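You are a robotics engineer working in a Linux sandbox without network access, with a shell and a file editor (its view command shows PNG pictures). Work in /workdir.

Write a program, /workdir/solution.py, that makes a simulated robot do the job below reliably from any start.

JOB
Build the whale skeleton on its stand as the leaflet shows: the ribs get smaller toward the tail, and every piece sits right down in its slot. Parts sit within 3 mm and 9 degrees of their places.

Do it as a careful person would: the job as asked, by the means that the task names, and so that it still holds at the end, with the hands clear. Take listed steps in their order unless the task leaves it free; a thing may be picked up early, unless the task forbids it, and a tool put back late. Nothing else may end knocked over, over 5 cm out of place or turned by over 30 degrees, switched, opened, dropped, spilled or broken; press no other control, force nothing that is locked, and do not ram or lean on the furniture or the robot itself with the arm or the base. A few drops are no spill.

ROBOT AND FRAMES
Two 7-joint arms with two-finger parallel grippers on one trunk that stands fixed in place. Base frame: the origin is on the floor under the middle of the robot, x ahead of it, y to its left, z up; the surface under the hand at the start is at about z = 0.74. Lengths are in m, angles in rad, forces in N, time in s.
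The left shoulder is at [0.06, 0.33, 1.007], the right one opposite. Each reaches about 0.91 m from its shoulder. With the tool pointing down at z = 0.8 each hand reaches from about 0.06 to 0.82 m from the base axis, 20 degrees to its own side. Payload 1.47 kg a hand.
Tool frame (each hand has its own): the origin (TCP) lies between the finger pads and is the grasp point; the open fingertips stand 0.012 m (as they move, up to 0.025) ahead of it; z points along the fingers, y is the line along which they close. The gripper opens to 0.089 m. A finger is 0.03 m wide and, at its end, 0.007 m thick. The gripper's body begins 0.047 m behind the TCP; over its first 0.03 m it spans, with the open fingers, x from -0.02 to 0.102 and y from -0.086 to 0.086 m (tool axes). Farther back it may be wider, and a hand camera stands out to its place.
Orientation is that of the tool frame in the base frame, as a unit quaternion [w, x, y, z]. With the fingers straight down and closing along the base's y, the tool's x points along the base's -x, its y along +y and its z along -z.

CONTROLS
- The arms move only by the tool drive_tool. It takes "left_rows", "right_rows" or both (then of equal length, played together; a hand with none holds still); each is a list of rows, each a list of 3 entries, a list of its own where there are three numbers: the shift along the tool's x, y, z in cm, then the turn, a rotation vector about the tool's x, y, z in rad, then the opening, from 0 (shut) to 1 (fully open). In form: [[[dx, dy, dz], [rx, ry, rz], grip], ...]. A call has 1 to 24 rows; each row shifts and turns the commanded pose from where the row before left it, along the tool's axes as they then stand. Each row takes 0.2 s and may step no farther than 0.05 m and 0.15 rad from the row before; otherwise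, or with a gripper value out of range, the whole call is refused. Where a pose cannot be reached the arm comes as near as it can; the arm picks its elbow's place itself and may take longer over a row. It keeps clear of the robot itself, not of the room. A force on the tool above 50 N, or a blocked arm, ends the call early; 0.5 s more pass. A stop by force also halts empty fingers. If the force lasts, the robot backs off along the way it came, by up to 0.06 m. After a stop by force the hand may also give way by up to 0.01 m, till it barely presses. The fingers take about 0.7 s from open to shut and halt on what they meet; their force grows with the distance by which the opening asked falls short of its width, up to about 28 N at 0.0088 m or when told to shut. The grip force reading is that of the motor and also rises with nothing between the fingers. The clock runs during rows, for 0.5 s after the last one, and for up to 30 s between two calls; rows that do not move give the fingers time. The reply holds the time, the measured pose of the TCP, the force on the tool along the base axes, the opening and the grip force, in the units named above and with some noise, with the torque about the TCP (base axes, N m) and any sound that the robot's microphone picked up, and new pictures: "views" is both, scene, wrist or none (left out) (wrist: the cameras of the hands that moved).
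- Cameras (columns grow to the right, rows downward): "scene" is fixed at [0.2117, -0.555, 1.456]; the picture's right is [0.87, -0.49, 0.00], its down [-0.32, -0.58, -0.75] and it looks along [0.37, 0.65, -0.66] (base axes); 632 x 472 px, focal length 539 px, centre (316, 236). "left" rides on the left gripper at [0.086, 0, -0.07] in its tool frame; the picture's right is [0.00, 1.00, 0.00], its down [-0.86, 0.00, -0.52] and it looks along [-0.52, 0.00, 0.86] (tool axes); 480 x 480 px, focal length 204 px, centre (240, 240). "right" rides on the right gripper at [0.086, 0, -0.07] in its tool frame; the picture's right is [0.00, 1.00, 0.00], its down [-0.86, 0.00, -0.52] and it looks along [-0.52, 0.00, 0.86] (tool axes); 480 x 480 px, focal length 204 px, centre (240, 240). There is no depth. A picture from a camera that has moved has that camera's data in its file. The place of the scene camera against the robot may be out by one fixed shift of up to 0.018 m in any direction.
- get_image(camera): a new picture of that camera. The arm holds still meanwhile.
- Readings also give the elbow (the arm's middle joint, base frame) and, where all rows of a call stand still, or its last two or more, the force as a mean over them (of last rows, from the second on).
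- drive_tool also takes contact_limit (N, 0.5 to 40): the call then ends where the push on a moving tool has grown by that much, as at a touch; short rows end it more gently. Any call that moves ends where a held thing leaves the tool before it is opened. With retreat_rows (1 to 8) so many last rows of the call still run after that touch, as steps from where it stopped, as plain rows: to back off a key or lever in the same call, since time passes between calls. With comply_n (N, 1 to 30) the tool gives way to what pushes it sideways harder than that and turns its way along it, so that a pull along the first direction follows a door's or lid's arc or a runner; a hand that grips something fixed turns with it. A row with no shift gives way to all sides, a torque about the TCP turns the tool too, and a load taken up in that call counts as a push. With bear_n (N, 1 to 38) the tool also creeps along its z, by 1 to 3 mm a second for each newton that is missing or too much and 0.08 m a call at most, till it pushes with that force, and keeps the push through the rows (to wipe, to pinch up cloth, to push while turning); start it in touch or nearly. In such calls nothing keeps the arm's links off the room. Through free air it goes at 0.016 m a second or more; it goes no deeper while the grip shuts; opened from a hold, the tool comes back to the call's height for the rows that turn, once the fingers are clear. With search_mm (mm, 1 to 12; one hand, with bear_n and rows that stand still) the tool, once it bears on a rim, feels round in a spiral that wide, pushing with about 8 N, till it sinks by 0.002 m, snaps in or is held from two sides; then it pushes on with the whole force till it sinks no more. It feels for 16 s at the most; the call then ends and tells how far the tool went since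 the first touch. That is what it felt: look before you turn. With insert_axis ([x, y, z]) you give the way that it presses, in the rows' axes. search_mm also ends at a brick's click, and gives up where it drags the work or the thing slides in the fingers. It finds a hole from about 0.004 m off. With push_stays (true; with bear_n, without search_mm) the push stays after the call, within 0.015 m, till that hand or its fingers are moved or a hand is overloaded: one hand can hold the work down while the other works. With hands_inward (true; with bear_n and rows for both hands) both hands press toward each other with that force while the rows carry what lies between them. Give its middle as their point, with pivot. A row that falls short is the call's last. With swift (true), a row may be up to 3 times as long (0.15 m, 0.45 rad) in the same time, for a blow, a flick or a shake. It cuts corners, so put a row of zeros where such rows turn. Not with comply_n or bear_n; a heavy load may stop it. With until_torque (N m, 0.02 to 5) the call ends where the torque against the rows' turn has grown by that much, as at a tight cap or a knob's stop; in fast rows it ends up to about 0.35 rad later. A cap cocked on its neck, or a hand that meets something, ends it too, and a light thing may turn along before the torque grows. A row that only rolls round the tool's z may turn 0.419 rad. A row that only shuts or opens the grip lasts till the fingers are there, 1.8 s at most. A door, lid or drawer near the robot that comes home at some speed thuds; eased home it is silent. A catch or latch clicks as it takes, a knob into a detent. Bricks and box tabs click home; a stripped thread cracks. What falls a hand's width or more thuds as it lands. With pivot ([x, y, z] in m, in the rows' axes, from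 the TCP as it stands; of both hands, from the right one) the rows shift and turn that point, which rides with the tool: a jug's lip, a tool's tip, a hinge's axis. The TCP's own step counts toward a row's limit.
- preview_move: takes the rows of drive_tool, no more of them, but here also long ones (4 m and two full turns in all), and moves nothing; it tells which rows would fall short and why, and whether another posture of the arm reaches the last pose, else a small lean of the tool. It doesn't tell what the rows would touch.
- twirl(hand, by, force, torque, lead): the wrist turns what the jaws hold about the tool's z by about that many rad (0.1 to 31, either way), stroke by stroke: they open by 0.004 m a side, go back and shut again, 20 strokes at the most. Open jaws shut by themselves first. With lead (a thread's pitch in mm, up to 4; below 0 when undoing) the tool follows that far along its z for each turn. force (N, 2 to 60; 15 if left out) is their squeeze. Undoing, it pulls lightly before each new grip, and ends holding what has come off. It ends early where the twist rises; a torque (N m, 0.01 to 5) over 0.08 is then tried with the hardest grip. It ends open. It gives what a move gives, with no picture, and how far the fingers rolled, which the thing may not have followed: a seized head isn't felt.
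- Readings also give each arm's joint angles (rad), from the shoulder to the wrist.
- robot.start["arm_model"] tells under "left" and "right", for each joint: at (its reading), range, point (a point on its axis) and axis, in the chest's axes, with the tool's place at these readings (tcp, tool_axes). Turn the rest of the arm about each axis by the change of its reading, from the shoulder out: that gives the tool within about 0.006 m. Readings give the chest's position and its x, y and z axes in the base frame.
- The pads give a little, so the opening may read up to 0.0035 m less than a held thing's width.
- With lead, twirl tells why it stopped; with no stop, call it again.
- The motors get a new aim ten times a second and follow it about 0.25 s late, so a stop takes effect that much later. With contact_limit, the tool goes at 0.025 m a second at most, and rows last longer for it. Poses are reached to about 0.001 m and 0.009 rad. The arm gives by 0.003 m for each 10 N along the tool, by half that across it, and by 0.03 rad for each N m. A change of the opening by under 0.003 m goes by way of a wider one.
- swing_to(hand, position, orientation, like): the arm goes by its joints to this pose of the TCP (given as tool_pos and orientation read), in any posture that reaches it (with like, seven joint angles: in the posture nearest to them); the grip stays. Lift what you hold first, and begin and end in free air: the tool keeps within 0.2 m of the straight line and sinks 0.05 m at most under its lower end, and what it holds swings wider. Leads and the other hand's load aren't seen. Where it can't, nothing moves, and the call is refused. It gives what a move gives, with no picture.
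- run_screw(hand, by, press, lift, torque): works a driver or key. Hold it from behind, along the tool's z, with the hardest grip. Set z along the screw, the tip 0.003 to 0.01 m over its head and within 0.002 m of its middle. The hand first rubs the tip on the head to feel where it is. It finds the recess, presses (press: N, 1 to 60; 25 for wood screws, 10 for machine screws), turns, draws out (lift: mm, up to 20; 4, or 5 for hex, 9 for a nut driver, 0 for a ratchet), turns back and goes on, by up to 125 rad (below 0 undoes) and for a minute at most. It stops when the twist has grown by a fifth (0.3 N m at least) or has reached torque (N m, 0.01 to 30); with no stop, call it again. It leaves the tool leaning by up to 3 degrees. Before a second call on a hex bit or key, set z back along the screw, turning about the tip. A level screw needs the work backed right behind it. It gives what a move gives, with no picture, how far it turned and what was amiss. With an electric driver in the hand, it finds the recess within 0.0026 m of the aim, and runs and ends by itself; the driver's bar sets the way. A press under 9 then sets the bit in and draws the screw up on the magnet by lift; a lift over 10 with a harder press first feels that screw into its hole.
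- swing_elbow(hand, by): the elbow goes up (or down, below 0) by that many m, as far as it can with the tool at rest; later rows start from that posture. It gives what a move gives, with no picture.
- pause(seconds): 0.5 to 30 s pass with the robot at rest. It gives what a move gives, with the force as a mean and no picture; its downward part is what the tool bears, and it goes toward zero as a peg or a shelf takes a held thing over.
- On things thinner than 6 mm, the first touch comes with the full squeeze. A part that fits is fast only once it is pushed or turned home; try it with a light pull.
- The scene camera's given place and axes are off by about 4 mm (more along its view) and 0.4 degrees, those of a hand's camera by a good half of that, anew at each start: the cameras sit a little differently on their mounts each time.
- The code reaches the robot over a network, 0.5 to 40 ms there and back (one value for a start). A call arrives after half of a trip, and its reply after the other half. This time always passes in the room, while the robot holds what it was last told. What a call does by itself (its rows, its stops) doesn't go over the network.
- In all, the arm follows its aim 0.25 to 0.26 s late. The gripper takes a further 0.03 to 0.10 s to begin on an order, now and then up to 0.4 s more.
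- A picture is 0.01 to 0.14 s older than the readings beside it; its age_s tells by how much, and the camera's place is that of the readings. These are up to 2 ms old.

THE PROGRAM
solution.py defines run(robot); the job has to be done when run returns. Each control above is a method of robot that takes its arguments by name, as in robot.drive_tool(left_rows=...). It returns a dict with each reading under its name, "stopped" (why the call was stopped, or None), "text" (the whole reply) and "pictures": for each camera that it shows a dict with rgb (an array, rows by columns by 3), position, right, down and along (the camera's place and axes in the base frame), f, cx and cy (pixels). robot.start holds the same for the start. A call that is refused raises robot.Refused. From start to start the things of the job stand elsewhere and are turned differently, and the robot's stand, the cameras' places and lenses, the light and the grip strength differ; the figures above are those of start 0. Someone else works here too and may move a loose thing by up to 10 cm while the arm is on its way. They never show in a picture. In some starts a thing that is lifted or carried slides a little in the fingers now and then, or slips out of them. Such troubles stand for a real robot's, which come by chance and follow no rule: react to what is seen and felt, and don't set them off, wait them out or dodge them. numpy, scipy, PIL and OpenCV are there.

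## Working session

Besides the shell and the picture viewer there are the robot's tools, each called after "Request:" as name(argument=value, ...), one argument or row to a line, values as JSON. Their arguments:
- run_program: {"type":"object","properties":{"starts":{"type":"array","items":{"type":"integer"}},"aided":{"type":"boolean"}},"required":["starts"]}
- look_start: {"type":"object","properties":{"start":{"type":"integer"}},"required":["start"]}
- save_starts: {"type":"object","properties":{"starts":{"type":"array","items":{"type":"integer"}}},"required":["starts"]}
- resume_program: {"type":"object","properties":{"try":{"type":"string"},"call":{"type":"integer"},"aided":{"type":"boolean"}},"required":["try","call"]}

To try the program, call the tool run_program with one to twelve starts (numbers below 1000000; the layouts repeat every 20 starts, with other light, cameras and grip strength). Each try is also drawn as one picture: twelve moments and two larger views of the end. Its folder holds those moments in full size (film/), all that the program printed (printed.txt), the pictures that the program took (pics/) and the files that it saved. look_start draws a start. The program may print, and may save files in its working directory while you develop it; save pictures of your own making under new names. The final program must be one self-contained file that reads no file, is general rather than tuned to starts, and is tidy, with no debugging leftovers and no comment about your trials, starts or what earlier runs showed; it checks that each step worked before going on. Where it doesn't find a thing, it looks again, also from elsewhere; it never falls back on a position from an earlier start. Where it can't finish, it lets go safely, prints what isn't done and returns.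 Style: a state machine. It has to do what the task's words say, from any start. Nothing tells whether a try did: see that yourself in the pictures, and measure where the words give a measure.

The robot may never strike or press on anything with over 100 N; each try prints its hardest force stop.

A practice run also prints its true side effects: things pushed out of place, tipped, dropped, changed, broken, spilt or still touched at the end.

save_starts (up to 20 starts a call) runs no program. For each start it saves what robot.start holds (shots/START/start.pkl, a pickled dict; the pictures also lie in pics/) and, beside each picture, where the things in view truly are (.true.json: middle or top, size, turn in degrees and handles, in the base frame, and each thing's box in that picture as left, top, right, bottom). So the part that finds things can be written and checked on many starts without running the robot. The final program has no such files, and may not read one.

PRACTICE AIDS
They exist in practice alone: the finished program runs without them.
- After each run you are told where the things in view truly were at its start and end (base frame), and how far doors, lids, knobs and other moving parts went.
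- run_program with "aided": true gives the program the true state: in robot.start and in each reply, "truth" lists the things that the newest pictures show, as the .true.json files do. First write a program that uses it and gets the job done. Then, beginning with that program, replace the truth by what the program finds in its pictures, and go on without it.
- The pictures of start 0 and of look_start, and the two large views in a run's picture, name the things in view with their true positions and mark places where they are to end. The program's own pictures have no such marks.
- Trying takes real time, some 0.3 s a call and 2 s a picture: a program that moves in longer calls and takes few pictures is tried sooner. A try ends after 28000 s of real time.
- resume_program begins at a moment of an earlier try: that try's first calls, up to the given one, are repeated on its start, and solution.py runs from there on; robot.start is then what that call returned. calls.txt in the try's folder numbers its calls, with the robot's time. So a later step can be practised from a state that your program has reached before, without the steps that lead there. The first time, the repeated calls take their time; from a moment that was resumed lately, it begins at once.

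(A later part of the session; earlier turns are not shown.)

```bash
cd /workdir; wc -l src/*.py dev/*.py; cat src/a_head.py src/b_geom.py src/c_kit.py
```

```text
    15 src/a_head.py
    68 src/b_geom.py
   242 src/c_kit.py
    50 src/d_hand.py
   167 src/e_arm.py
   249 src/f_plan.py
   122 src/g_view.py
   194 src/h_fit.py
   205 src/i_find.py
    77 src/j_scene.py
   390 src/k_machine.py
     3 src/z_run.py
   104 dev/blind.py
    11 dev/exp1.py
    40 dev/exp2.py
    68 dev/hooks.py
    26 dev/kin0.py
    16 dev/layout.py
    72 dev/lib0.py
    68 dev/load.py
    51 dev/mock.py
    21 dev/recorder.py
    28 dev/replay.py
    13 dev/t_err.py
    22 dev/t_plan.py
  2322 total
"""Builds the whale skeleton on its stand.

Lengths are in mm, angles in degrees unless a name says otherwise, and poses are 4 x 4 matrices.
"""
import collections
import contextlib
import functools
import itertools

import cv2
import numpy as np
from scipy import ndimage
from scipy.spatial import cKDTree
from scipy.spatial.transform import Rotation


# ---------------------------------------------------------------- poses

UP = np.array([0.0, 0.0, 1.0])


def frame(origin=(0, 0, 0), axes=np.eye(3)):
    pose = np.eye(4)
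    pose[:3, :3] = axes
    pose[:3, 3] = origin
    return pose


def shift(x=0.0, y=0.0, z=0.0):
    return frame((x, y, z))


def turn(axis, degrees):
    return frame(axes=Rotation.from_euler(axis, degrees, degrees=True).as_matrix())


def invert(pose):
    return frame(-pose[:3, :3].T @ pose[:3, 3], pose[:3, :3].T)


def transform(pose, points):
    return points @ pose[:3, :3].T + pose[:3, 3]


def unit(vectors):
    return vectors / np.maximum(np.linalg.norm(vectors, axis=-1, keepdims=True), 1e-12)


def nudged(pose, step):
    """The pose shifted by step[:3] and turned by step[3:] (rad) along its own axes."""
    return pose @ frame(step[:3], Rotation.from_rotvec(step[3:]).as_matrix())


def offset(start, end):
    """The step that nudges start to end."""
    relative = invert(start) @ end
    return np.r_[relative[:3, 3], Rotation.from_matrix(relative[:3, :3]).as_rotvec()]


def apart(start, end):
    """Distance and angle between two poses."""
    step = offset(start, end)
    return np.linalg.norm(step[:3]), np.degrees(np.linalg.norm(step[3:]))


def raised(pose, height):
    return shift(z=height) @ pose


def subdivide(poses, length, angle):
    """The poses after the first, with more in between so that no step exceeds length or angle."""
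    steps = []
    for start, end in zip(poses, poses[1:]):
        distance, degrees = apart(start, end)
        count = max(1, int(np.ceil(max(distance / length, degrees / angle) - 1e-6)))
        steps += [nudged(start, offset(start, end) * k / count) for k in range(1, count + 1)]
    return steps


def pointing_down(position, yaw):
    """A tool pose with the fingers down and the camera toward the compass angle yaw."""
    return frame(position) @ turn('z', yaw) @ turn('x', 180)


# ---------------------------------------------------------------- the kit

BASE_HEIGHT = 22.0
RAIL_HEIGHT = 10.0
LEG_PLACE = 63.0   # from the middle of the base
LEG_HEIGHT = 91.0  # from the top of the base to where the spine rests


def cross2(a, b):
    return a[..., 0] * b[..., 1] - a[..., 1] * b[..., 0]


def mirrored(half):
    return half + [(-x, y) for x, y in half[::-1] if x]


def rectangle(half_x, half_y, y=0.0):
    return [(-half_x, y - half_y), (half_x, y - half_y), (half_x, y + half_y), (-half_x, y + half_y)]


class Plate:
    """An outline in the x-y plane, with holes, drawn out along z."""

    def __init__(self, loops, bottom=-2.5, top=2.5):
        self.bottom, self.top = bottom, top
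        loops = [np.array(loop, float) for loop in loops]
        loops = [loop if (cross2(loop, np.roll(loop, -1, 0)).sum() > 0) == (k == 0) else loop[::-1]
                 for k, loop in enumerate(loops)]
        self.loops = loops
        self.starts = np.vstack(loops)
        self.ends = np.vstack([np.roll(loop, -1, 0) for loop in loops])
        self.before = np.vstack([np.roll(loop, 1, 0) for loop in loops])

    def edges(self):
        """Start and end of each edge, and the outward normals of the two faces that meet there."""
        def at(points, z):
            return np.c_[points, np.full(len(points), z)]

        side = np.cross(unit(at(self.ends - self.starts, 0)), UP)
        previous = np.cross(unit(at(self.starts - self.before, 0)), UP)
        up = np.tile(UP, (len(side), 1))
        return np.hstack([
            [at(self.starts, self.top), at(self.ends, self.top), up, side],
            [at(self.starts, self.bottom), at(self.ends, self.bottom), -up, side],
            [at(self.starts, self.bottom), at(self.starts, self.top), side, previous]])

    def covers(self, points):
        """Whether x-y points lie on the plate."""
        start, along = self.starts, self.ends - self.starts
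        x, y = points[:, :1], points[:, 1:2]
        straddles = (start[:, 1] > y) != (self.ends[:, 1] > y)
        ahead = (along[:, 0] * (y - start[:, 1]) - (x - start[:, 0]) * along[:, 1]) * along[:, 1] > 0
        return (straddles & ahead).sum(axis=1) % 2 == 1

    def blocks(self, points, eye):
        """Whether the plate lies between the points and the eye."""
        sight = eye - points
        sight[:, 2] = np.where(np.abs(sight[:, 2]) < 1e-6, 1e-6, sight[:, 2])
        enter, leave = np.sort((np.array([[self.bottom], [self.top]]) - points[:, 2]) / sight[:, 2], axis=0)
        enter, leave = np.maximum(enter, 0.4 / np.linalg.norm(sight, axis=1)), np.minimum(leave, 1)
        first = points[:, :2] + enter[:, None] * sight[:, :2]
        run = (leave - enter)[:, None] * sight[:, :2]
        near = ((leave > enter) & (np.minimum(first, first + run) < self.starts.max(axis=0)).all(axis=1)
                & (np.maximum(first, first + run) > self.starts.min(axis=0)).all(axis=1))
        first, run, along = first[near], run[near][:, None], self.ends - self.starts
        to_edge = self.starts - first[:, None]
        divisor = cross2(run, along) + 1e-12
        on_run, on_edge = cross2(to_edge, along) / divisor, cross2(to_edge, run) / divisor
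        crosses = ((on_run > 0) & (on_run < 1) & (on_edge >= 0) & (on_edge <= 1)).any(axis=1)
        near[near] = crosses | self.covers(first)
        return near

    def rim(self, spacing):
        """Points along the outline, and the outward normals there."""
        along = self.ends - self.starts
        counts = np.ceil(np.linalg.norm(along, axis=1) / spacing).astype(int)
        edge = np.repeat(np.arange(len(along)), counts)
        share = np.concatenate([np.arange(count) / count for count in counts])
        return self.starts[edge] + share[:, None] * along[edge], unit(along[edge, ::-1] * [1, -1])

    def inside(self, spacing):
        low, high = self.starts.min(axis=0) + spacing / 2, self.starts.max(axis=0)
        grid = np.mgrid[low[0]:high[0]:spacing, low[1]:high[1]:spacing].reshape(2, -1).T
        return grid[self.covers(grid)]

    def surface(self):
        outline = np.vstack([self.rim(3.0)[0], self.inside(5.0)])
        return np.vstack([np.c_[outline, np.full(len(outline), z)] for z in (self.bottom, self.top)])


class Hold:
    """Two opposite faces to pinch: a rectangle in the x-z plane of a frame whose y is the closing line.

    The frame's z is the way that the fingers best come from; aside is the best place for the
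    rectangle's middle along the pads, toward the camera.
    """

    def __init__(self, middle, closing, approach, width, half_size, aside=0.0, cost=0.0):
        closing, approach = unit(np.array(closing, float)), np.array(approach, float)
        self.frame = frame(middle, np.array([np.cross(closing, approach), closing, approach]).T)
        self.width, self.aside, self.cost = width, aside, cost
        x, z = half_size
        self.patch = np.mgrid[0.5 - x:x, 0:1, 0.5 - z:z].reshape(3, -1).T


class Kind:
    """One shape of piece. All are cut from 5 mm sheet; z is across the sheet."""

    def __init__(self, name, plates, holds=(), ledges=(0,), reversible=True, colour='wood'):
        self.name, self.plates, self.holds, self.colour = name, plates, holds, colour
        self.ledges = ledges  # the heights over its seat at which it can catch on its way in
        self.depth = max(ledges)
        self.twins = [np.eye(4), turn('y', 180)] if reversible else [np.eye(4)]
        self.edges = np.hstack([plate.edges() for plate in plates])
        self.surface = np.vstack([plate.surface() for plate in plates])
        self.middle = np.append(plates[0].inside(1.0).mean(axis=0), 0)
        self.radius = np.linalg.norm(self.surface - self.middle, axis=1).max()


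def cross_piece(name, wing, tab):
    """A piece that straddles the spine; its origin is the top of its notch."""
    half = [(2.8, 0), (2.8, -11.5), (4, -14), (9, -14)] + wing + [(6, 9), (6, tab - 4), (3, tab)]
    hold = Hold((0, (tab + 7) / 2, 0), (1, 0, 0), (0, -1, 0), 12, (2.5, (tab - 15) / 2), aside=8)
    return Kind(name, [Plate([mirrored(half)])], [hold], ledges=(24, 10))


def notch_place(number):
    """Where the floor of one of the spine's notches is, counted from the head."""
    along = 90 - 18 * number
    return along, back_height(along) - 10


def back_height(along):
    return 29.8 - 14 * (along / 126) ** 2


def spine_outline():
    """x runs toward the head from midway between the legs, y up from the underside."""
    outline = [(-185.5, -1), (-185.5, -7.4), (-175.3, -15), (-125, -15), (-72, 0)]
    for x in (-LEG_PLACE, LEG_PLACE):
        outline += [(x + dx, y) for dx, y in mirrored([(4, 0), (2.8, 2.4), (2.8, 8)])[::-1]]
    outline += [(72.5, 0), (120, -15), (175, -15), (194.5, -5.5), (194.5, -1)]
    outline += [(143 + dx, y) for dx, y in mirrored([(25, -1), (25, 9.2), (23.2, 11), (10, 11), (10, 21.2), (8.2, 23)])]
    outline += [(106, -1), (101, back_height(101))]
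    for number in range(13):
        x, floor = notch_place(number)
        front, rear = back_height(x + 4), back_height(x - 4)
        outline += [(x + 4, front), (x + 2.8, front - 2.4), (x + 2.8, floor),
                    (x - 2.8, floor), (x - 2.8, rear - 2.4), (x - 4, rear)]
    outline += [(-135, back_height(-135)), (-142.3, -1)]
    return outline + [(-164 + dx, y) for dx, y in mirrored([(8, -1), (8, 6.2), (6.2, 8)])]


BASE = Kind('base', [Plate([rectangle(50, 140), rectangle(12.3, 2.8, LEG_PLACE), rectangle(12.3, 2.8, -LEG_PLACE)],
                           -BASE_HEIGHT, 0)], colour='stained')
LEG = Kind('leg', [Plate([mirrored([(10.8, -12), (12, -10.8), (12, 0), (20, 0), (20, 4), (10, 37), (10, 103),
                                    (4, 103), (2.8, 100.6), (2.8, 91)])])],
           [Hold((0, 87, 0), (0, 0, 1), (0, -1, 0), 5, (10, 14)),
            Hold((0, 87, 0), (1, 0, 0), (0, -1, 0), 20, (2.5, 14), cost=1)], ledges=(12,), colour='black')
SPINE = Kind('spine', [Plate([spine_outline()])],
             [Hold((x, 15, 0), (0, 0, 1), (0, -1, 0), 5, (16, 11), cost=abs(x - 6) / 40) for x in (6, -24, 36)]
             + [Hold((0, 15, 0), (0, 1, 0), (0, 0, z), 29.8, (14, 2.5), cost=1) for z in (1, -1)],
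             ledges=(20, 8), reversible=False)
LARGE_RIB = cross_piece('large rib', [(10.3, -0.4), (18.9, -0.9), (28.4, -14), (31, -37), (24.8, -66), (31, -66),
                                      (37, -37.3), (34.1, -11.6), (22.1, 5), (8, 6)], 30)
MEDIUM_RIB = cross_piece('medium rib', [(10.2, -0.4), (15.2, -0.8), (22.8, -9.3), (25, -27), (20, -50), (26, -50),
                                        (31, -27.3), (28.5, -6.8), (18.3, 5), (8, 6)], 30)
SMALL_RIB = cross_piece('small rib', [(10.2, -0.4), (11.6, -1), (17.4, -5.4), (19, -17), (15.2, -34), (21.3, -34),
                                      (25, -17.5), (23, -1.3), (14.8, 5.1), (8, 6)], 30)
FLIPPERS = cross_piece('flipper piece', [(9.7, -7.2), (22, -10), (36, -30), (60, -50), (74, -50), (50, -16),
                                         (26, 2), (8, 5.6)], 26)
WIDE_BONE = cross_piece('wide tail bone', [(9.8, -6.2), (22, -4), (22, 1), (9.8, 3.1)], 32)
NARROW_BONE = cross_piece('narrow tail bone', [(9.8, -5), (12, -4), (12, 1), (10.6, 1.4)], 24)
FLUKE = Kind('fluke', [Plate([mirrored([(8, 18), (24, 8), (43, -12), (50, -28), (28, -20), (8, -20), (0, -14)]),
                              rectangle(2.8, 8.3)])],
             [Hold((side * 14.4, -4.8, 0), (side * 0.6, 0.8, 0), (0, 0, z), 32, (2.5, 2.5))
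              for side in (1, -1) for z in (1, -1)], ledges=(9,))
JAW_WINDOW = [(8, 44), (17, 30), (22, 6), (21, -22), (8, -22)]
JAW = Kind('jaw', [Plate([mirrored([(0, 62), (11, 56), (22, 36), (28, 8), (28, -18), (21, -34)]),
                          rectangle(2.8, 25.3), JAW_WINDOW, [(-x, y) for x, y in JAW_WINDOW]])],
           [Hold((0, -5, 0), (1, 0, 0), (0, 0, z), 56, (13, 2.5), aside=-4) for z in (1, -1)], ledges=(24, 12))
SKULL = Kind('skull', [Plate([mirrored([(0, 62), (7, 56), (16, 26), (19, 0), (27, -6), (27, -20), (12, -30)]),
                              rectangle(2.8, 10.3)]),
                       Plate([mirrored([(0, 28), (10, 14), (16, -12), (10, -28)]), rectangle(2.8, 10.3)], 2.5, 7.5)],
             [Hold((0, -13, 0), (1, 0, 0), (0, 0, -1), 54, (7, 2.5))], ledges=(12,), reversible=False)
FLAT_KINDS = (FLUKE, JAW, SKULL)

# The base's frame has its origin in the middle of the top, with y toward the whale's head.
ACROSS = turn('x', 90)
ALONG = turn('z', 90) @ ACROSS


class Step:
    """A piece to set: its kind, and its seat in the base's frame."""

    def __init__(self, name, kind, seat):
        self.name, self.kind, self.seat = name, kind, seat
        self.on_spine = kind not in (LEG, SPINE)
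        # 1 at the head and -1 at the tail where a push tips the spine over a leg, else 0
        self.overhang = np.sign(seat[1, 3]) * (self.on_spine and abs(seat[1, 3]) > LEG_PLACE)


def leaflet_steps():
    spine = shift(z=LEG_HEIGHT - 8)

    def in_notch(kind, number):
        return Step(f'{kind.name} in notch {number + 1}', kind, spine @ shift(0, *notch_place(number)) @ ACROSS)

    def on_post(kind, along, height):
        return Step(kind.name, kind, spine @ shift(0, along, height + 2.5))

    ribs = [LARGE_RIB] * 3 + [MEDIUM_RIB] * 2 + [SMALL_RIB] * 2
    bones = [WIDE_BONE] * 3 + [NARROW_BONE] * 2
    return ([Step('front leg', LEG, shift(y=LEG_PLACE) @ ACROSS), Step('rear leg', LEG, shift(y=-LEG_PLACE) @ ACROSS),
             Step('spine', SPINE, spine @ ALONG)]
            + [in_notch(kind, number) for number, kind in enumerate(ribs, 1)] + [in_notch(FLIPPERS, 0)]
            + [in_notch(kind, number) for number, kind in enumerate(bones, 8)]
            + [on_post(FLUKE, -164, -1), on_post(JAW, 143, -1), on_post(SKULL, 143, 11)])


class Piece:
    """A thing on the mat, with its pose in the robot's frame as last seen."""

    def __init__(self, kind, pose):
        self.kind, self.pose = kind, pose
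        self.step = None  # the step whose seat it sits in

    @property
    def middle(self):
        return transform(self.pose, self.kind.middle)

    @property
    def surface(self):
        return transform(self.pose, self.kind.surface)


def rails_of(piece):
    """The two rails that a piece stands between."""
    low, high = piece.kind.surface.min(axis=0), piece.kind.surface.max(axis=0)
    strip = [rectangle(max(-low[0], high[0]) + 30, RAIL_HEIGHT / 2, low[1] + RAIL_HEIGHT / 2)]
    return Piece(Kind('rails', [Plate(strip, 3, 9), Plate(strip, -9, -3)], colour='mat'), piece.pose)
```

```bash
cd /workdir; cat src/d_hand.py src/e_arm.py
```

```text
# ---------------------------------------------------------------- the hand's shape

CAMERA = frame((86, 0, -70), np.array([(0, 1, 0), (-0.8557, 0, -0.5174), (-0.5174, 0, 0.8557)]).T)
PAD_HALF_WIDTH = 16.0


def fingertip(opening):
    """How far the fingertips stand ahead of the tool's origin."""
    return -25.2 + np.sqrt(50 ** 2 - (opening / 2 - 11) ** 2)


def hand_boxes(inner, outer=None):
    """Low and high corners of boxes round the hand, as the fingers move between two openings."""
    outer = inner if outer is None else outer
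    tip = fingertip(np.clip(22, inner, outer))
    near, far = inner / 2, outer / 2
    finger = [(-12.5, near, -17, 12.5, far + 7, tip), (-15, near, -17, 15, far + 7, tip - 1.2),
              (-16, near, -17, 16, far + 7, tip - 3), (-9, near, -17, 9, far + 13, tip - 9),
              (-15, near, -30, 15, far + 24, -17), (-15, near, -45, 15, min(far + 38, 86), -30),
              (-15, near, -85, 15, min(far + 50, 86), -45)]
    other = [(x0, -y1, z0, x1, -y0, z1) for x0, y0, z0, x1, y1, z1 in finger]
    body = [(-39, -57, -190, 39, 57, -41), (-58, -18, -115, -33, 18, -72), (33, -17, -130, 106, 17, -63),
            (-70, -70, -300, 70, 70, -190)]
    return np.array(finger + other + body, float).reshape(-1, 2, 3)


def box_corners(boxes):
    picks = np.array(list(itertools.product((0, 1), repeat=3)))
    return boxes[:, picks, np.arange(3)]


def lowest_point(tool, boxes):
    return transform(tool, box_corners(boxes))[..., 2].min()


def free_advance(tool, boxes, points, margin):
    """How far the hand can go on along its z before it comes within margin of a point."""
    local = transform(invert(tool), points)
    local = local[(np.abs(local[:, :2]) < 110).all(axis=1) & (local[:, 2] < 80)][:, None]
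    within = ((local[..., :2] > boxes[:, 0, :2] - margin) & (local[..., :2] < boxes[:, 1, :2] + margin)).all(axis=2)
    within &= local[..., 2] > boxes[:, 0, 2]
    return (local[..., 2] - boxes[:, 1, 2] - margin)[within].min(initial=50.0)


def hand_touches(tool, boxes, points, margin):
    local = transform(invert(tool), points)
    local = local[(np.abs(local[:, :2]) < 110 + margin).all(axis=1) & (local[:, 2] < 26 + margin)][:, None]
    return ((local > boxes[:, 0] - margin) & (local < boxes[:, 1] + margin)).all(axis=2).any()


# ---------------------------------------------------------------- arms

class Chain:
    """The kinematics of one arm, for many postures at once."""

    ELBOW_STRAIGHT = 0.47  # rad; the controller stretches the arm no farther
    JOINT_MARGIN = 0.08

    def __init__(self, start, side):
        model = start['arm_model'][side]
        self.chest = frame(np.array(start['chest position']) * 1000, np.array(start['chest axes']).T)
        self.rest = np.array(model['at'])
        self.points = np.array(model['point']) * 1000
        self.axes = unit(np.array(model['axis']))
        self.tool = frame(np.array(model['tcp']) * 1000, np.array(model['tool_axes']).T)
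        self.low, self.high = (np.array(model['range']) + [self.JOINT_MARGIN, -self.JOINT_MARGIN]).T
        self.low[3] = self.ELBOW_STRAIGHT
        self.shoulder = transform(self.chest, self.points[0])

    def forward(self, postures):
        """Tool poses, and a point and the direction of each joint's axis."""
        count = len(postures)
        link = np.tile(self.chest, (count, 1, 1))
        points, axes = np.empty((2, count, 7, 3))
        for k, (point, axis) in enumerate(zip(self.points, self.axes)):
            points[:, k] = link[:, :3, :3] @ point + link[:, :3, 3]
            axes[:, k] = link[:, :3, :3] @ axis
            angle = (postures[:, k] - self.rest[k])[:, None, None]
            cross = np.cross(np.eye(3), axis)
            joint = np.tile(np.eye(4), (count, 1, 1))
            joint[:, :3, :3] += np.sin(angle) * cross + (1 - np.cos(angle)) * (cross @ cross)
            joint[:, :3, 3] = point - joint[:, :3, :3] @ point
            link = link @ joint
        return link @ self.tool, points, axes

    def solve(self, poses):
        """Elbow-up postures for the poses, and which of them are reached."""
        poses = np.asarray(poses)
        wrist = poses[:, :3, 3] - 200 * poses[:, :3, 2] - self.shoulder
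        postures = np.tile([0, 0.3, 0, 1.7, 0, 1.1, 0], (len(poses), 1))
        postures[:, 0] = np.arctan2(wrist[:, 1], wrist[:, 0]) * np.sign(self.axes[0, 2])
        for count in range(30):
            tool, points, axes = self.forward(postures)
            twist = Rotation.from_matrix(poses[:, :3, :3] @ tool[:, :3, :3].swapaxes(1, 2)).as_rotvec()
            if count == 0:
                postures[:, 6] = np.sum(twist * axes[:, 6], axis=1)
                continue
            error = np.c_[(poses[:, :3, 3] - tool[:, :3, 3]) / 300, twist, -0.05 * postures[:, 2] * (count < 24)]
            if count > 8 and np.abs(error[:, :6]).max() < 2e-4:
                break
            jacobian = np.zeros((len(poses), 7, 7))
            jacobian[:, :3] = np.cross(axes, tool[:, None, :3, 3] - points).swapaxes(1, 2) / 300
            jacobian[:, 3:6] = axes.swapaxes(1, 2)
            jacobian[:, 6, 2] = 0.05
            normal = jacobian.swapaxes(1, 2) @ jacobian + 2e-4 * np.eye(7)
            step = np.linalg.solve(normal, jacobian.swapaxes(1, 2) @ error[..., None])[..., 0]
            postures += step / np.maximum(1, np.abs(step).max(axis=1, keepdims=True) / 0.4)
            postures[:, 6] = (postures[:, 6] + np.pi) % (2 * np.pi) - np.pi
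            postures[:, :6] = np.clip(postures[:, :6], self.low[:6], self.high[:6])
        reached = (np.abs(error[:, :6]).max(axis=1) < 2e-3) & (np.abs(postures[:, 6]) < self.high[6])
        return postures, reached

    def can_follow(self, poses):
        """Whether the arm goes through all poses without a change of posture."""
        postures, reached = self.solve(poses)
        return reached.all() and np.abs(np.diff(postures, axis=0)).max(initial=0) < 1.0


class Setback(Exception):
    """A step did not work; the machine goes on in the state named."""

    def __init__(self, state, reason):
        super().__init__(reason)
        self.state = state


class Arm:
    """One arm with its gripper and camera."""

    FULL_OPENING = 89.0
    MAX_ROWS = 24

    def __init__(self, robot, side):
        self.robot, self.side = robot, side
        self.sign = 1 if side == 'left' else -1
        self.chain = Chain(robot.start, side)
        self.home = pointing_down((350, self.sign * 530, 1060), 0)
        self.mount = np.zeros(7)  # the camera's shift, turn and change of focal length
        self.mat_tone = None      # how the camera shows the mat
        self.grasp = None         # how it holds a piece
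        self.read(robot.start)
        self.aim = self.pose
        self.opening = self.FULL_OPENING

    def read(self, reply):
        w, x, y, z = reply[self.side + '_orientation']
        axes = Rotation.from_quat([x, y, z, w]).as_matrix()
        self.pose = frame(np.array(reply[self.side + '_tool_pos']) * 1000, axes)
        self.width = reply[self.side + '_gripper_width'] * 1000
        self.posture = np.array(reply[self.side + '_joint angles'])

    def look(self):
        return View(self, self.robot.get_image(camera=self.side)['pictures'][self.side])

    def send(self, poses, **options):
        steps = [offset(start, end) for start, end in zip([self.aim] + poses, poses)]
        rows = [[(step[:3] / 10).tolist(), step[3:].tolist(), self.opening / self.FULL_OPENING] for step in steps]
        reply = self.robot.drive_tool(**{self.side + '_rows': rows}, **options)
        self.read(reply)
        if self.grasp and ('left the tool' in (reply['stopped'] or '') or self.width < self.grasp.width - 4):
            self.aim = self.pose
            raise Setback('dropped', 'the piece left the fingers')
        return reply

    def drive(self, poses, **options):
        """One call with a row for each pose. Tells whether it ended at a touch."""
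        reply = self.send(poses, **options)
        if 'as much as was asked' in (reply['stopped'] or ''):
            line = [self.aim] + subdivide([self.aim] + poses, 0.2, 0.5)
            self.aim = min(line, key=lambda pose: sum(apart(pose, self.pose)))
            return True
        if reply['stopped'] or 'out of reach' in reply['text'] or max(apart(poses[-1], self.pose)) > 6:
            self.aim = self.pose
            raise Setback('blocked', reply['stopped'] or 'the arm fell short')
        self.aim = poses[-1]
        return False

    def follow(self, poses, step=25, **options):
        """Goes through the poses in straight lines, by at most step a row. Tells whether it ended at a touch."""
        rows = subdivide([self.aim] + list(poses) + [poses[-1]], step, 7.5)
        return any(self.drive(rows[first:first + self.MAX_ROWS], **options) for first in range(0, len(rows), self.MAX_ROWS))

    def go_exactly(self, goal):
        """A short move, after which any error beyond the coarseness of the joints is steered out."""
        self.follow([goal], 12)
        for _ in range(2):
            distance, degrees = apart(goal, self.pose)
            if distance > 0.9 or degrees > 0.35:
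                self.aim = nudged(goal, 0.75 * offset(goal, self.pose))
                self.follow([goal])

    def feel_for_slot(self):
        """Bears down on a rim and feels round till what the hand holds sinks in."""
        self.send([self.aim] * 2, bear_n=6, search_mm=3, insert_axis=(-self.aim[2, :3]).tolist())
        self.aim = self.pose

    def set_opening(self, opening):
        self.opening = float(np.clip(opening, 0, self.FULL_OPENING))
        self.drive([self.aim])

    def swing(self, pose):
        """Goes by the joints to the elbow-up posture for the pose. Tells whether the controller found a way."""
        x, y, z, w = Rotation.from_matrix(pose[:3, :3]).as_quat()
        posture = self.chain.solve([pose])[0][0]
        try:
            reply = self.robot.swing_to(hand=self.side, position=(pose[:3, 3] / 1000).tolist(),
                                        orientation=[w, x, y, z], like=posture.tolist())
        except self.robot.Refused:
            return False
        self.read(reply)
        if reply['stopped'] or max(apart(pose, self.pose)) > 8:
            self.aim = self.pose
            raise Setback('blocked', reply['stopped'] or 'the swing fell short')
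        self.aim = pose
        return True
```

```bash
cd /workdir; cat src/f_plan.py
```

```text
# ---------------------------------------------------------------- room to move

class Space:
    """What the hands must keep clear of: points on things, a floor over the mat, and whatever stands round the mat."""

    def __init__(self, mat, points, floor):
        self.mat, self.points, self.floor = mat, points, floor
        self.top = max(floor, points[:, 2].max())
        self.tree = cKDTree(points)
        self.open_side = unit(transform(invert(mat.pose), np.zeros(3))[:2])

    def strays(self, points):
        """Whether a point leaves a funnel that opens upward from the mat, except toward the robot."""
        local = transform(invert(self.mat.pose), points)
        beyond = np.abs(local[:, :2]) - self.mat.half_size - 50 - 0.45 * local[:, 2:]
        return ((beyond > 0) & (np.sign(local[:, :2]) * self.open_side < 0.7)).any()

    def fits(self, tool, boxes, margin, held=None):
        """Whether there is room for the hand, and for the points of what it holds."""
        corners = transform(tool, box_corners(boxes).reshape(-1, 3))
        if corners[:, 2].min() < self.floor + margin or self.strays(corners):
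            return False
        if held is not None:
            points = transform(tool, held)
            if points[:, 2].min() < self.floor + margin or self.tree.query(points, distance_upper_bound=margin)[0].min() < margin:
                return False
        return not hand_touches(tool, boxes, self.points, margin)

    def free_advance(self, tool, boxes, margin):
        to_floor = (lowest_point(tool, boxes) - self.floor - 0.8) / max(-tool[2, 2], 0.05)
        return min(to_floor, free_advance(tool, boxes, self.points, margin))


def lean(tool):
    return np.degrees(np.arccos(np.clip(-tool[2, 2], -1, 1)))


def lean_and_yaw(tool):
    """Splits a tool's orientation into a yaw about the vertical and a lean (rotation vector) after it."""
    leaning = unit(np.cross(-UP, tool[:3, 2])) * np.radians(lean(tool))
    upright = Rotation.from_rotvec(-leaning).as_matrix() @ tool[:3, :3]
    return leaning, np.degrees(np.arctan2(upright[1, 0], upright[0, 0]))


def crossing(start, end, long_way):
    """Poses on the straight line between two, with the yaw going the short or the long way round."""
    (first_lean, first_yaw), (last_lean, last_yaw) = lean_and_yaw(start), lean_and_yaw(end)
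    swing = (last_yaw - first_yaw + 180) % 360 - 180
    swing -= long_way * np.copysign(360, swing)
    line = end[:3, 3] - start[:3, 3]
    count = 2 + int(max(np.linalg.norm(line) / 20, abs(swing) / 7, np.linalg.norm(last_lean - first_lean) / 0.1))
    return [frame(start[:3, 3] + share * line,
                  Rotation.from_rotvec(first_lean + share * (last_lean - first_lean)).as_matrix())
            @ pointing_down((0, 0, 0), first_yaw + share * swing) for share in np.linspace(0, 1, count)]


def drawn_up(chain, pose, rise, inward):
    """The pose raised, and drawn toward the shoulder so that the arm still reaches it."""
    toward_shoulder = unit((chain.shoulder - pose[:3, 3]) * (1 - UP))
    return frame(rise * UP + inward * min(1, rise / 60) * toward_shoulder) @ pose


def find_route(space, chain, start, end, boxes, held=None):
    """The lowest free way from start to end, as up, across and down; None if there is none."""
    def is_free(poses, margin):
        return all(space.fits(pose, boxes, margin, held) for pose in poses)

    for extra, inward in itertools.product((0, 15, 30, 50, 75, 105, 140, 180), (0, 45, 100)):
        first, last = (drawn_up(chain, pose, max(start[2, 3], end[2, 3]) + extra - pose[2, 3], inward) for pose in (start, end))
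        up, down = subdivide([start, first], 12, 5), subdivide([end, last], 12, 5)[::-1]
        if not is_free([first, last], 8) or not is_free(up + down, 1):
            continue
        for long_way in (False, True):
            across = crossing(first, last, long_way)
            if chain.can_follow([start] + up + across + down + [end]):
                if is_free(across, 8):
                    return [first] * 2 * (len(up) > 1) + across + [last] * 2 * (len(down) > 1) + [end]
                break
    return None


def find_climb(space, chain, pose, boxes):
    """The lowest pose over this one from which a swing is safe; None if the way up is not free."""
    rise = space.top + 60 - lowest_point(pose, boxes)
    if rise <= 0:
        return pose
    for inward in (0, 45, 100, 160):
        way = subdivide([pose, drawn_up(chain, pose, rise, inward)], 12, 5)
        if chain.can_follow(way) and all(space.fits(station, boxes, 1) for station in way):
            return way[-1]
    return None


def travel(space, arm, goal):
    """Brings the hand to the goal and tells whether there was a way.

    An empty hand makes long moves by a swing, which also brings a drifted elbow back up.
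    """
    def by_rows():
        route = find_route(space, arm.chain, arm.aim, goal, boxes, arm.grasp and arm.grasp.held())
        if route:
            arm.follow(route, 22 if arm.grasp else 35)
        return bool(route)

    def by_swing():
        first, last = (find_climb(space, arm.chain, pose, boxes) for pose in (arm.aim, goal))
        if first is None or last is None:
            return False
        if first is not arm.aim:
            arm.follow([first], 35)
        if not arm.swing(last):
            return False
        arm.follow([goal], 30)
        return True

    if arm.grasp:
        boxes = hand_boxes(arm.width)
        return by_rows()
    boxes = hand_boxes(*sorted((arm.width, arm.opening)))
    distance, degrees = apart(arm.aim, goal)
    gentle = distance < 300 and degrees < 50 and np.abs(arm.chain.solve([goal])[0][0] - arm.posture)[[2, 4, 6]].max() < 0.9
    if gentle and abs(arm.posture[2]) < 0.35:
        return by_rows() or by_swing()
    return by_swing() or by_rows()


# ---------------------------------------------------------------- grasps

HOVER = 50.0  # back along the fingers, before a grasp
ABOVE = 12.0  # over the first possible touch, before a piece goes in
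DROP = 2.5    # over its seat, where a piece is let go
EASE = 6.0    # how much wider than the piece the fingers open to let go


class Grasp:
    """A way to take a piece and to set it down: the tool's pose in the piece's frame, and the piece's goal."""

    def __init__(self, piece, width, opening, tool, goal, cost):
        self.piece, self.width, self.opening, self.tool, self.goal, self.cost = piece, width, opening, tool, goal, cost
        self.arm = None

    @property
    def take(self):
        return self.piece.pose @ self.tool

    @property
    def put(self):
        return self.goal @ self.tool

    def held(self):
        """Points of the piece in the tool's frame."""
        return transform(invert(self.tool), self.piece.kind.surface[::3])

    def lifted(self, space):
        """The tool's pose once the piece is clear of what it rested on; None if it does not come clear."""
        poses = (raised(self.take, height) for height in range(20, 70, 8))
        return next((pose for pose in poses if space.fits(pose, hand_boxes(self.width), 3, self.held())), None)


def list_grasps(space, piece, goals):
    """All grasps that have room both where the piece is and at one of the goals."""
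    grasps = []
    leans = (0, 15, -15, 30, -30, 45, -45, 60, -60, 75, -75, 90, -90)
    for hold, degrees, half_turn in itertools.product(piece.kind.holds, leans, (0, 180)):
        turned = hold.frame @ turn('y', degrees) @ turn('z', half_turn)
        if lean(piece.pose @ turned) > 70:
            continue
        patch = transform(invert(turned) @ hold.frame, hold.patch)
        squeezed = hand_boxes(hold.width + 1.5)
        releasing = hand_boxes(hold.width, hold.width + EASE)
        for aside, play in itertools.product(hold.aside + np.arange(-20, 13, 4), (14, 7)):
            tool = turned @ shift(-aside, 0, -fingertip(hold.width))
            on_pads = np.abs(patch[:, 0] + aside) < PAD_HALF_WIDTH - 1
            if on_pads.sum() < 14:
                continue
            opening = hold.width + play
            advance = min(patch[:, 2].max() + (6 if piece.kind in FLAT_KINDS else 0.5),
                          free_advance(tool, squeezed[:14], piece.kind.surface, 0.1) + 1.0,
                          free_advance(tool, squeezed[14:], piece.kind.surface, 2.0),
                          space.free_advance(piece.pose @ tool, hand_boxes(hold.width, opening), 1.5))
            for goal in goals:
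                if lean(goal @ tool) > 95:
                    continue
                reach = min(advance, space.free_advance(raised(goal @ tool, DROP), releasing, 1.0))
                area = np.sum(on_pads & (patch[:, 2] < reach))
                if area < 14 or reach < patch[:, 2].min() + 2.5:
                    continue
                cost = (hold.cost + np.log(len(patch) / area) + abs(aside - hold.aside) / 20 + (14 - play) / 20
                        + (lean(piece.pose @ tool) / 50) ** 2 + (lean(goal @ tool) / 50) ** 2
                        + 0.05 * max(0, patch[:, 2].max() + 6 - reach))
                grasps.append(Grasp(piece, hold.width, opening, tool @ shift(z=reach), goal, cost))
    return grasps


def choose_grasp(space, arms, grasps):
    """The best of the grasps with which one arm can fetch the piece and bring it to its goal; None if there is none."""
    options = []
    for arm in arms if grasps else ():
        stations = np.array([[grasp.take, grasp.put, grasp.take @ shift(z=-HOVER),
                              raised(grasp.put, grasp.piece.kind.depth + 25)] for grasp in grasps])
        postures, reached = arm.chain.solve(stations.reshape(-1, 4, 4))
        postures = postures.reshape(-1, 4, 7)
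        across = (-arm.sign * stations[..., 1, 3]).max(axis=1)
        roll = np.abs(postures[:, 0, 6] - postures[:, 1, 6])
        strain = (0.1 * roll + 0.4 * np.maximum(0, roll - 2) + 0.3 * np.maximum(0, 1.0 - postures[..., 3]).sum(axis=1)
                  + np.maximum(0, across - 100) / 400)
        options += [(grasps[k].cost + strain[k], k, arm)
                    for k in np.flatnonzero(reached.reshape(-1, 4).all(axis=1) & (across < 290))]
    for _, k, arm in sorted(options, key=lambda option: option[0])[:30]:
        grasp = grasps[k]
        depth, releasing = grasp.piece.kind.depth, hand_boxes(grasp.width, grasp.width + EASE)
        lifted = grasp.lifted(space)
        if (lifted is not None
                and find_climb(space, arm.chain, grasp.take @ shift(z=-HOVER), hand_boxes(grasp.opening)) is not None
                and all(space.fits(raised(grasp.put, height), releasing, 0.5) for height in np.arange(DROP, depth + 30, 8))
                and find_route(space, arm.chain, lifted, raised(grasp.put, depth + ABOVE), hand_boxes(grasp.width), grasp.held())):
            grasp.arm = arm
            return grasp
    return None


# ---------------------------------------------------------------- places to look from

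CLEAR_SIGHT = np.array([-0.326, 0.0, 0.945])  # tool axes; the middle of what the fingers leave of the picture


def list_lookouts(space, arm, eye, target, pitches):
    """The best few tool poses that have the camera at eye and the target well in sight."""
    sight = unit(target - eye)
    poses = [pointing_down(eye, yaw) @ turn('y', pitch) @ shift(*-CAMERA[:3, 3])
             for yaw in range(0, 360, 15) for pitch in pitches]
    postures, reached = arm.chain.solve(poses)
    aside = np.degrees(np.arccos(np.clip([sight @ pose[:3, :3] @ CLEAR_SIGHT for pose in poses], -1, 1)))
    costs = ((aside / 15) ** 2 + (np.array([lean(pose) for pose in poses]) / 20) ** 2
             + 0.25 * np.abs(postures[:, 6] - arm.posture[6]) + np.maximum(0, np.abs(postures[:, 6]) - 2.7))
    usable = (poses[k] for k in np.argsort(costs) if reached[k] and aside[k] < 28 and arm.sign * poses[k][1, 3] > -290
              and space.fits(poses[k], hand_boxes(arm.width), 10))
    return itertools.islice(usable, 3)


def look_from(space, arm, eye, target, pitches=(0, -15, 15, -30, 30)):
    """A list with the view from eye, or from as near to it as the arm comes; empty if it comes nowhere near."""
    for rise, inward in ((0, 0), (0, 45), (40, 45), (0, 100)):
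        nearer = eye + rise * UP + inward * unit((arm.chain.shoulder - eye) * (1 - UP))
        if any(travel(space, arm, pose) for pose in list_lookouts(space, arm, nearer, target, pitches)):
            return [arm.look()]
    return []
```

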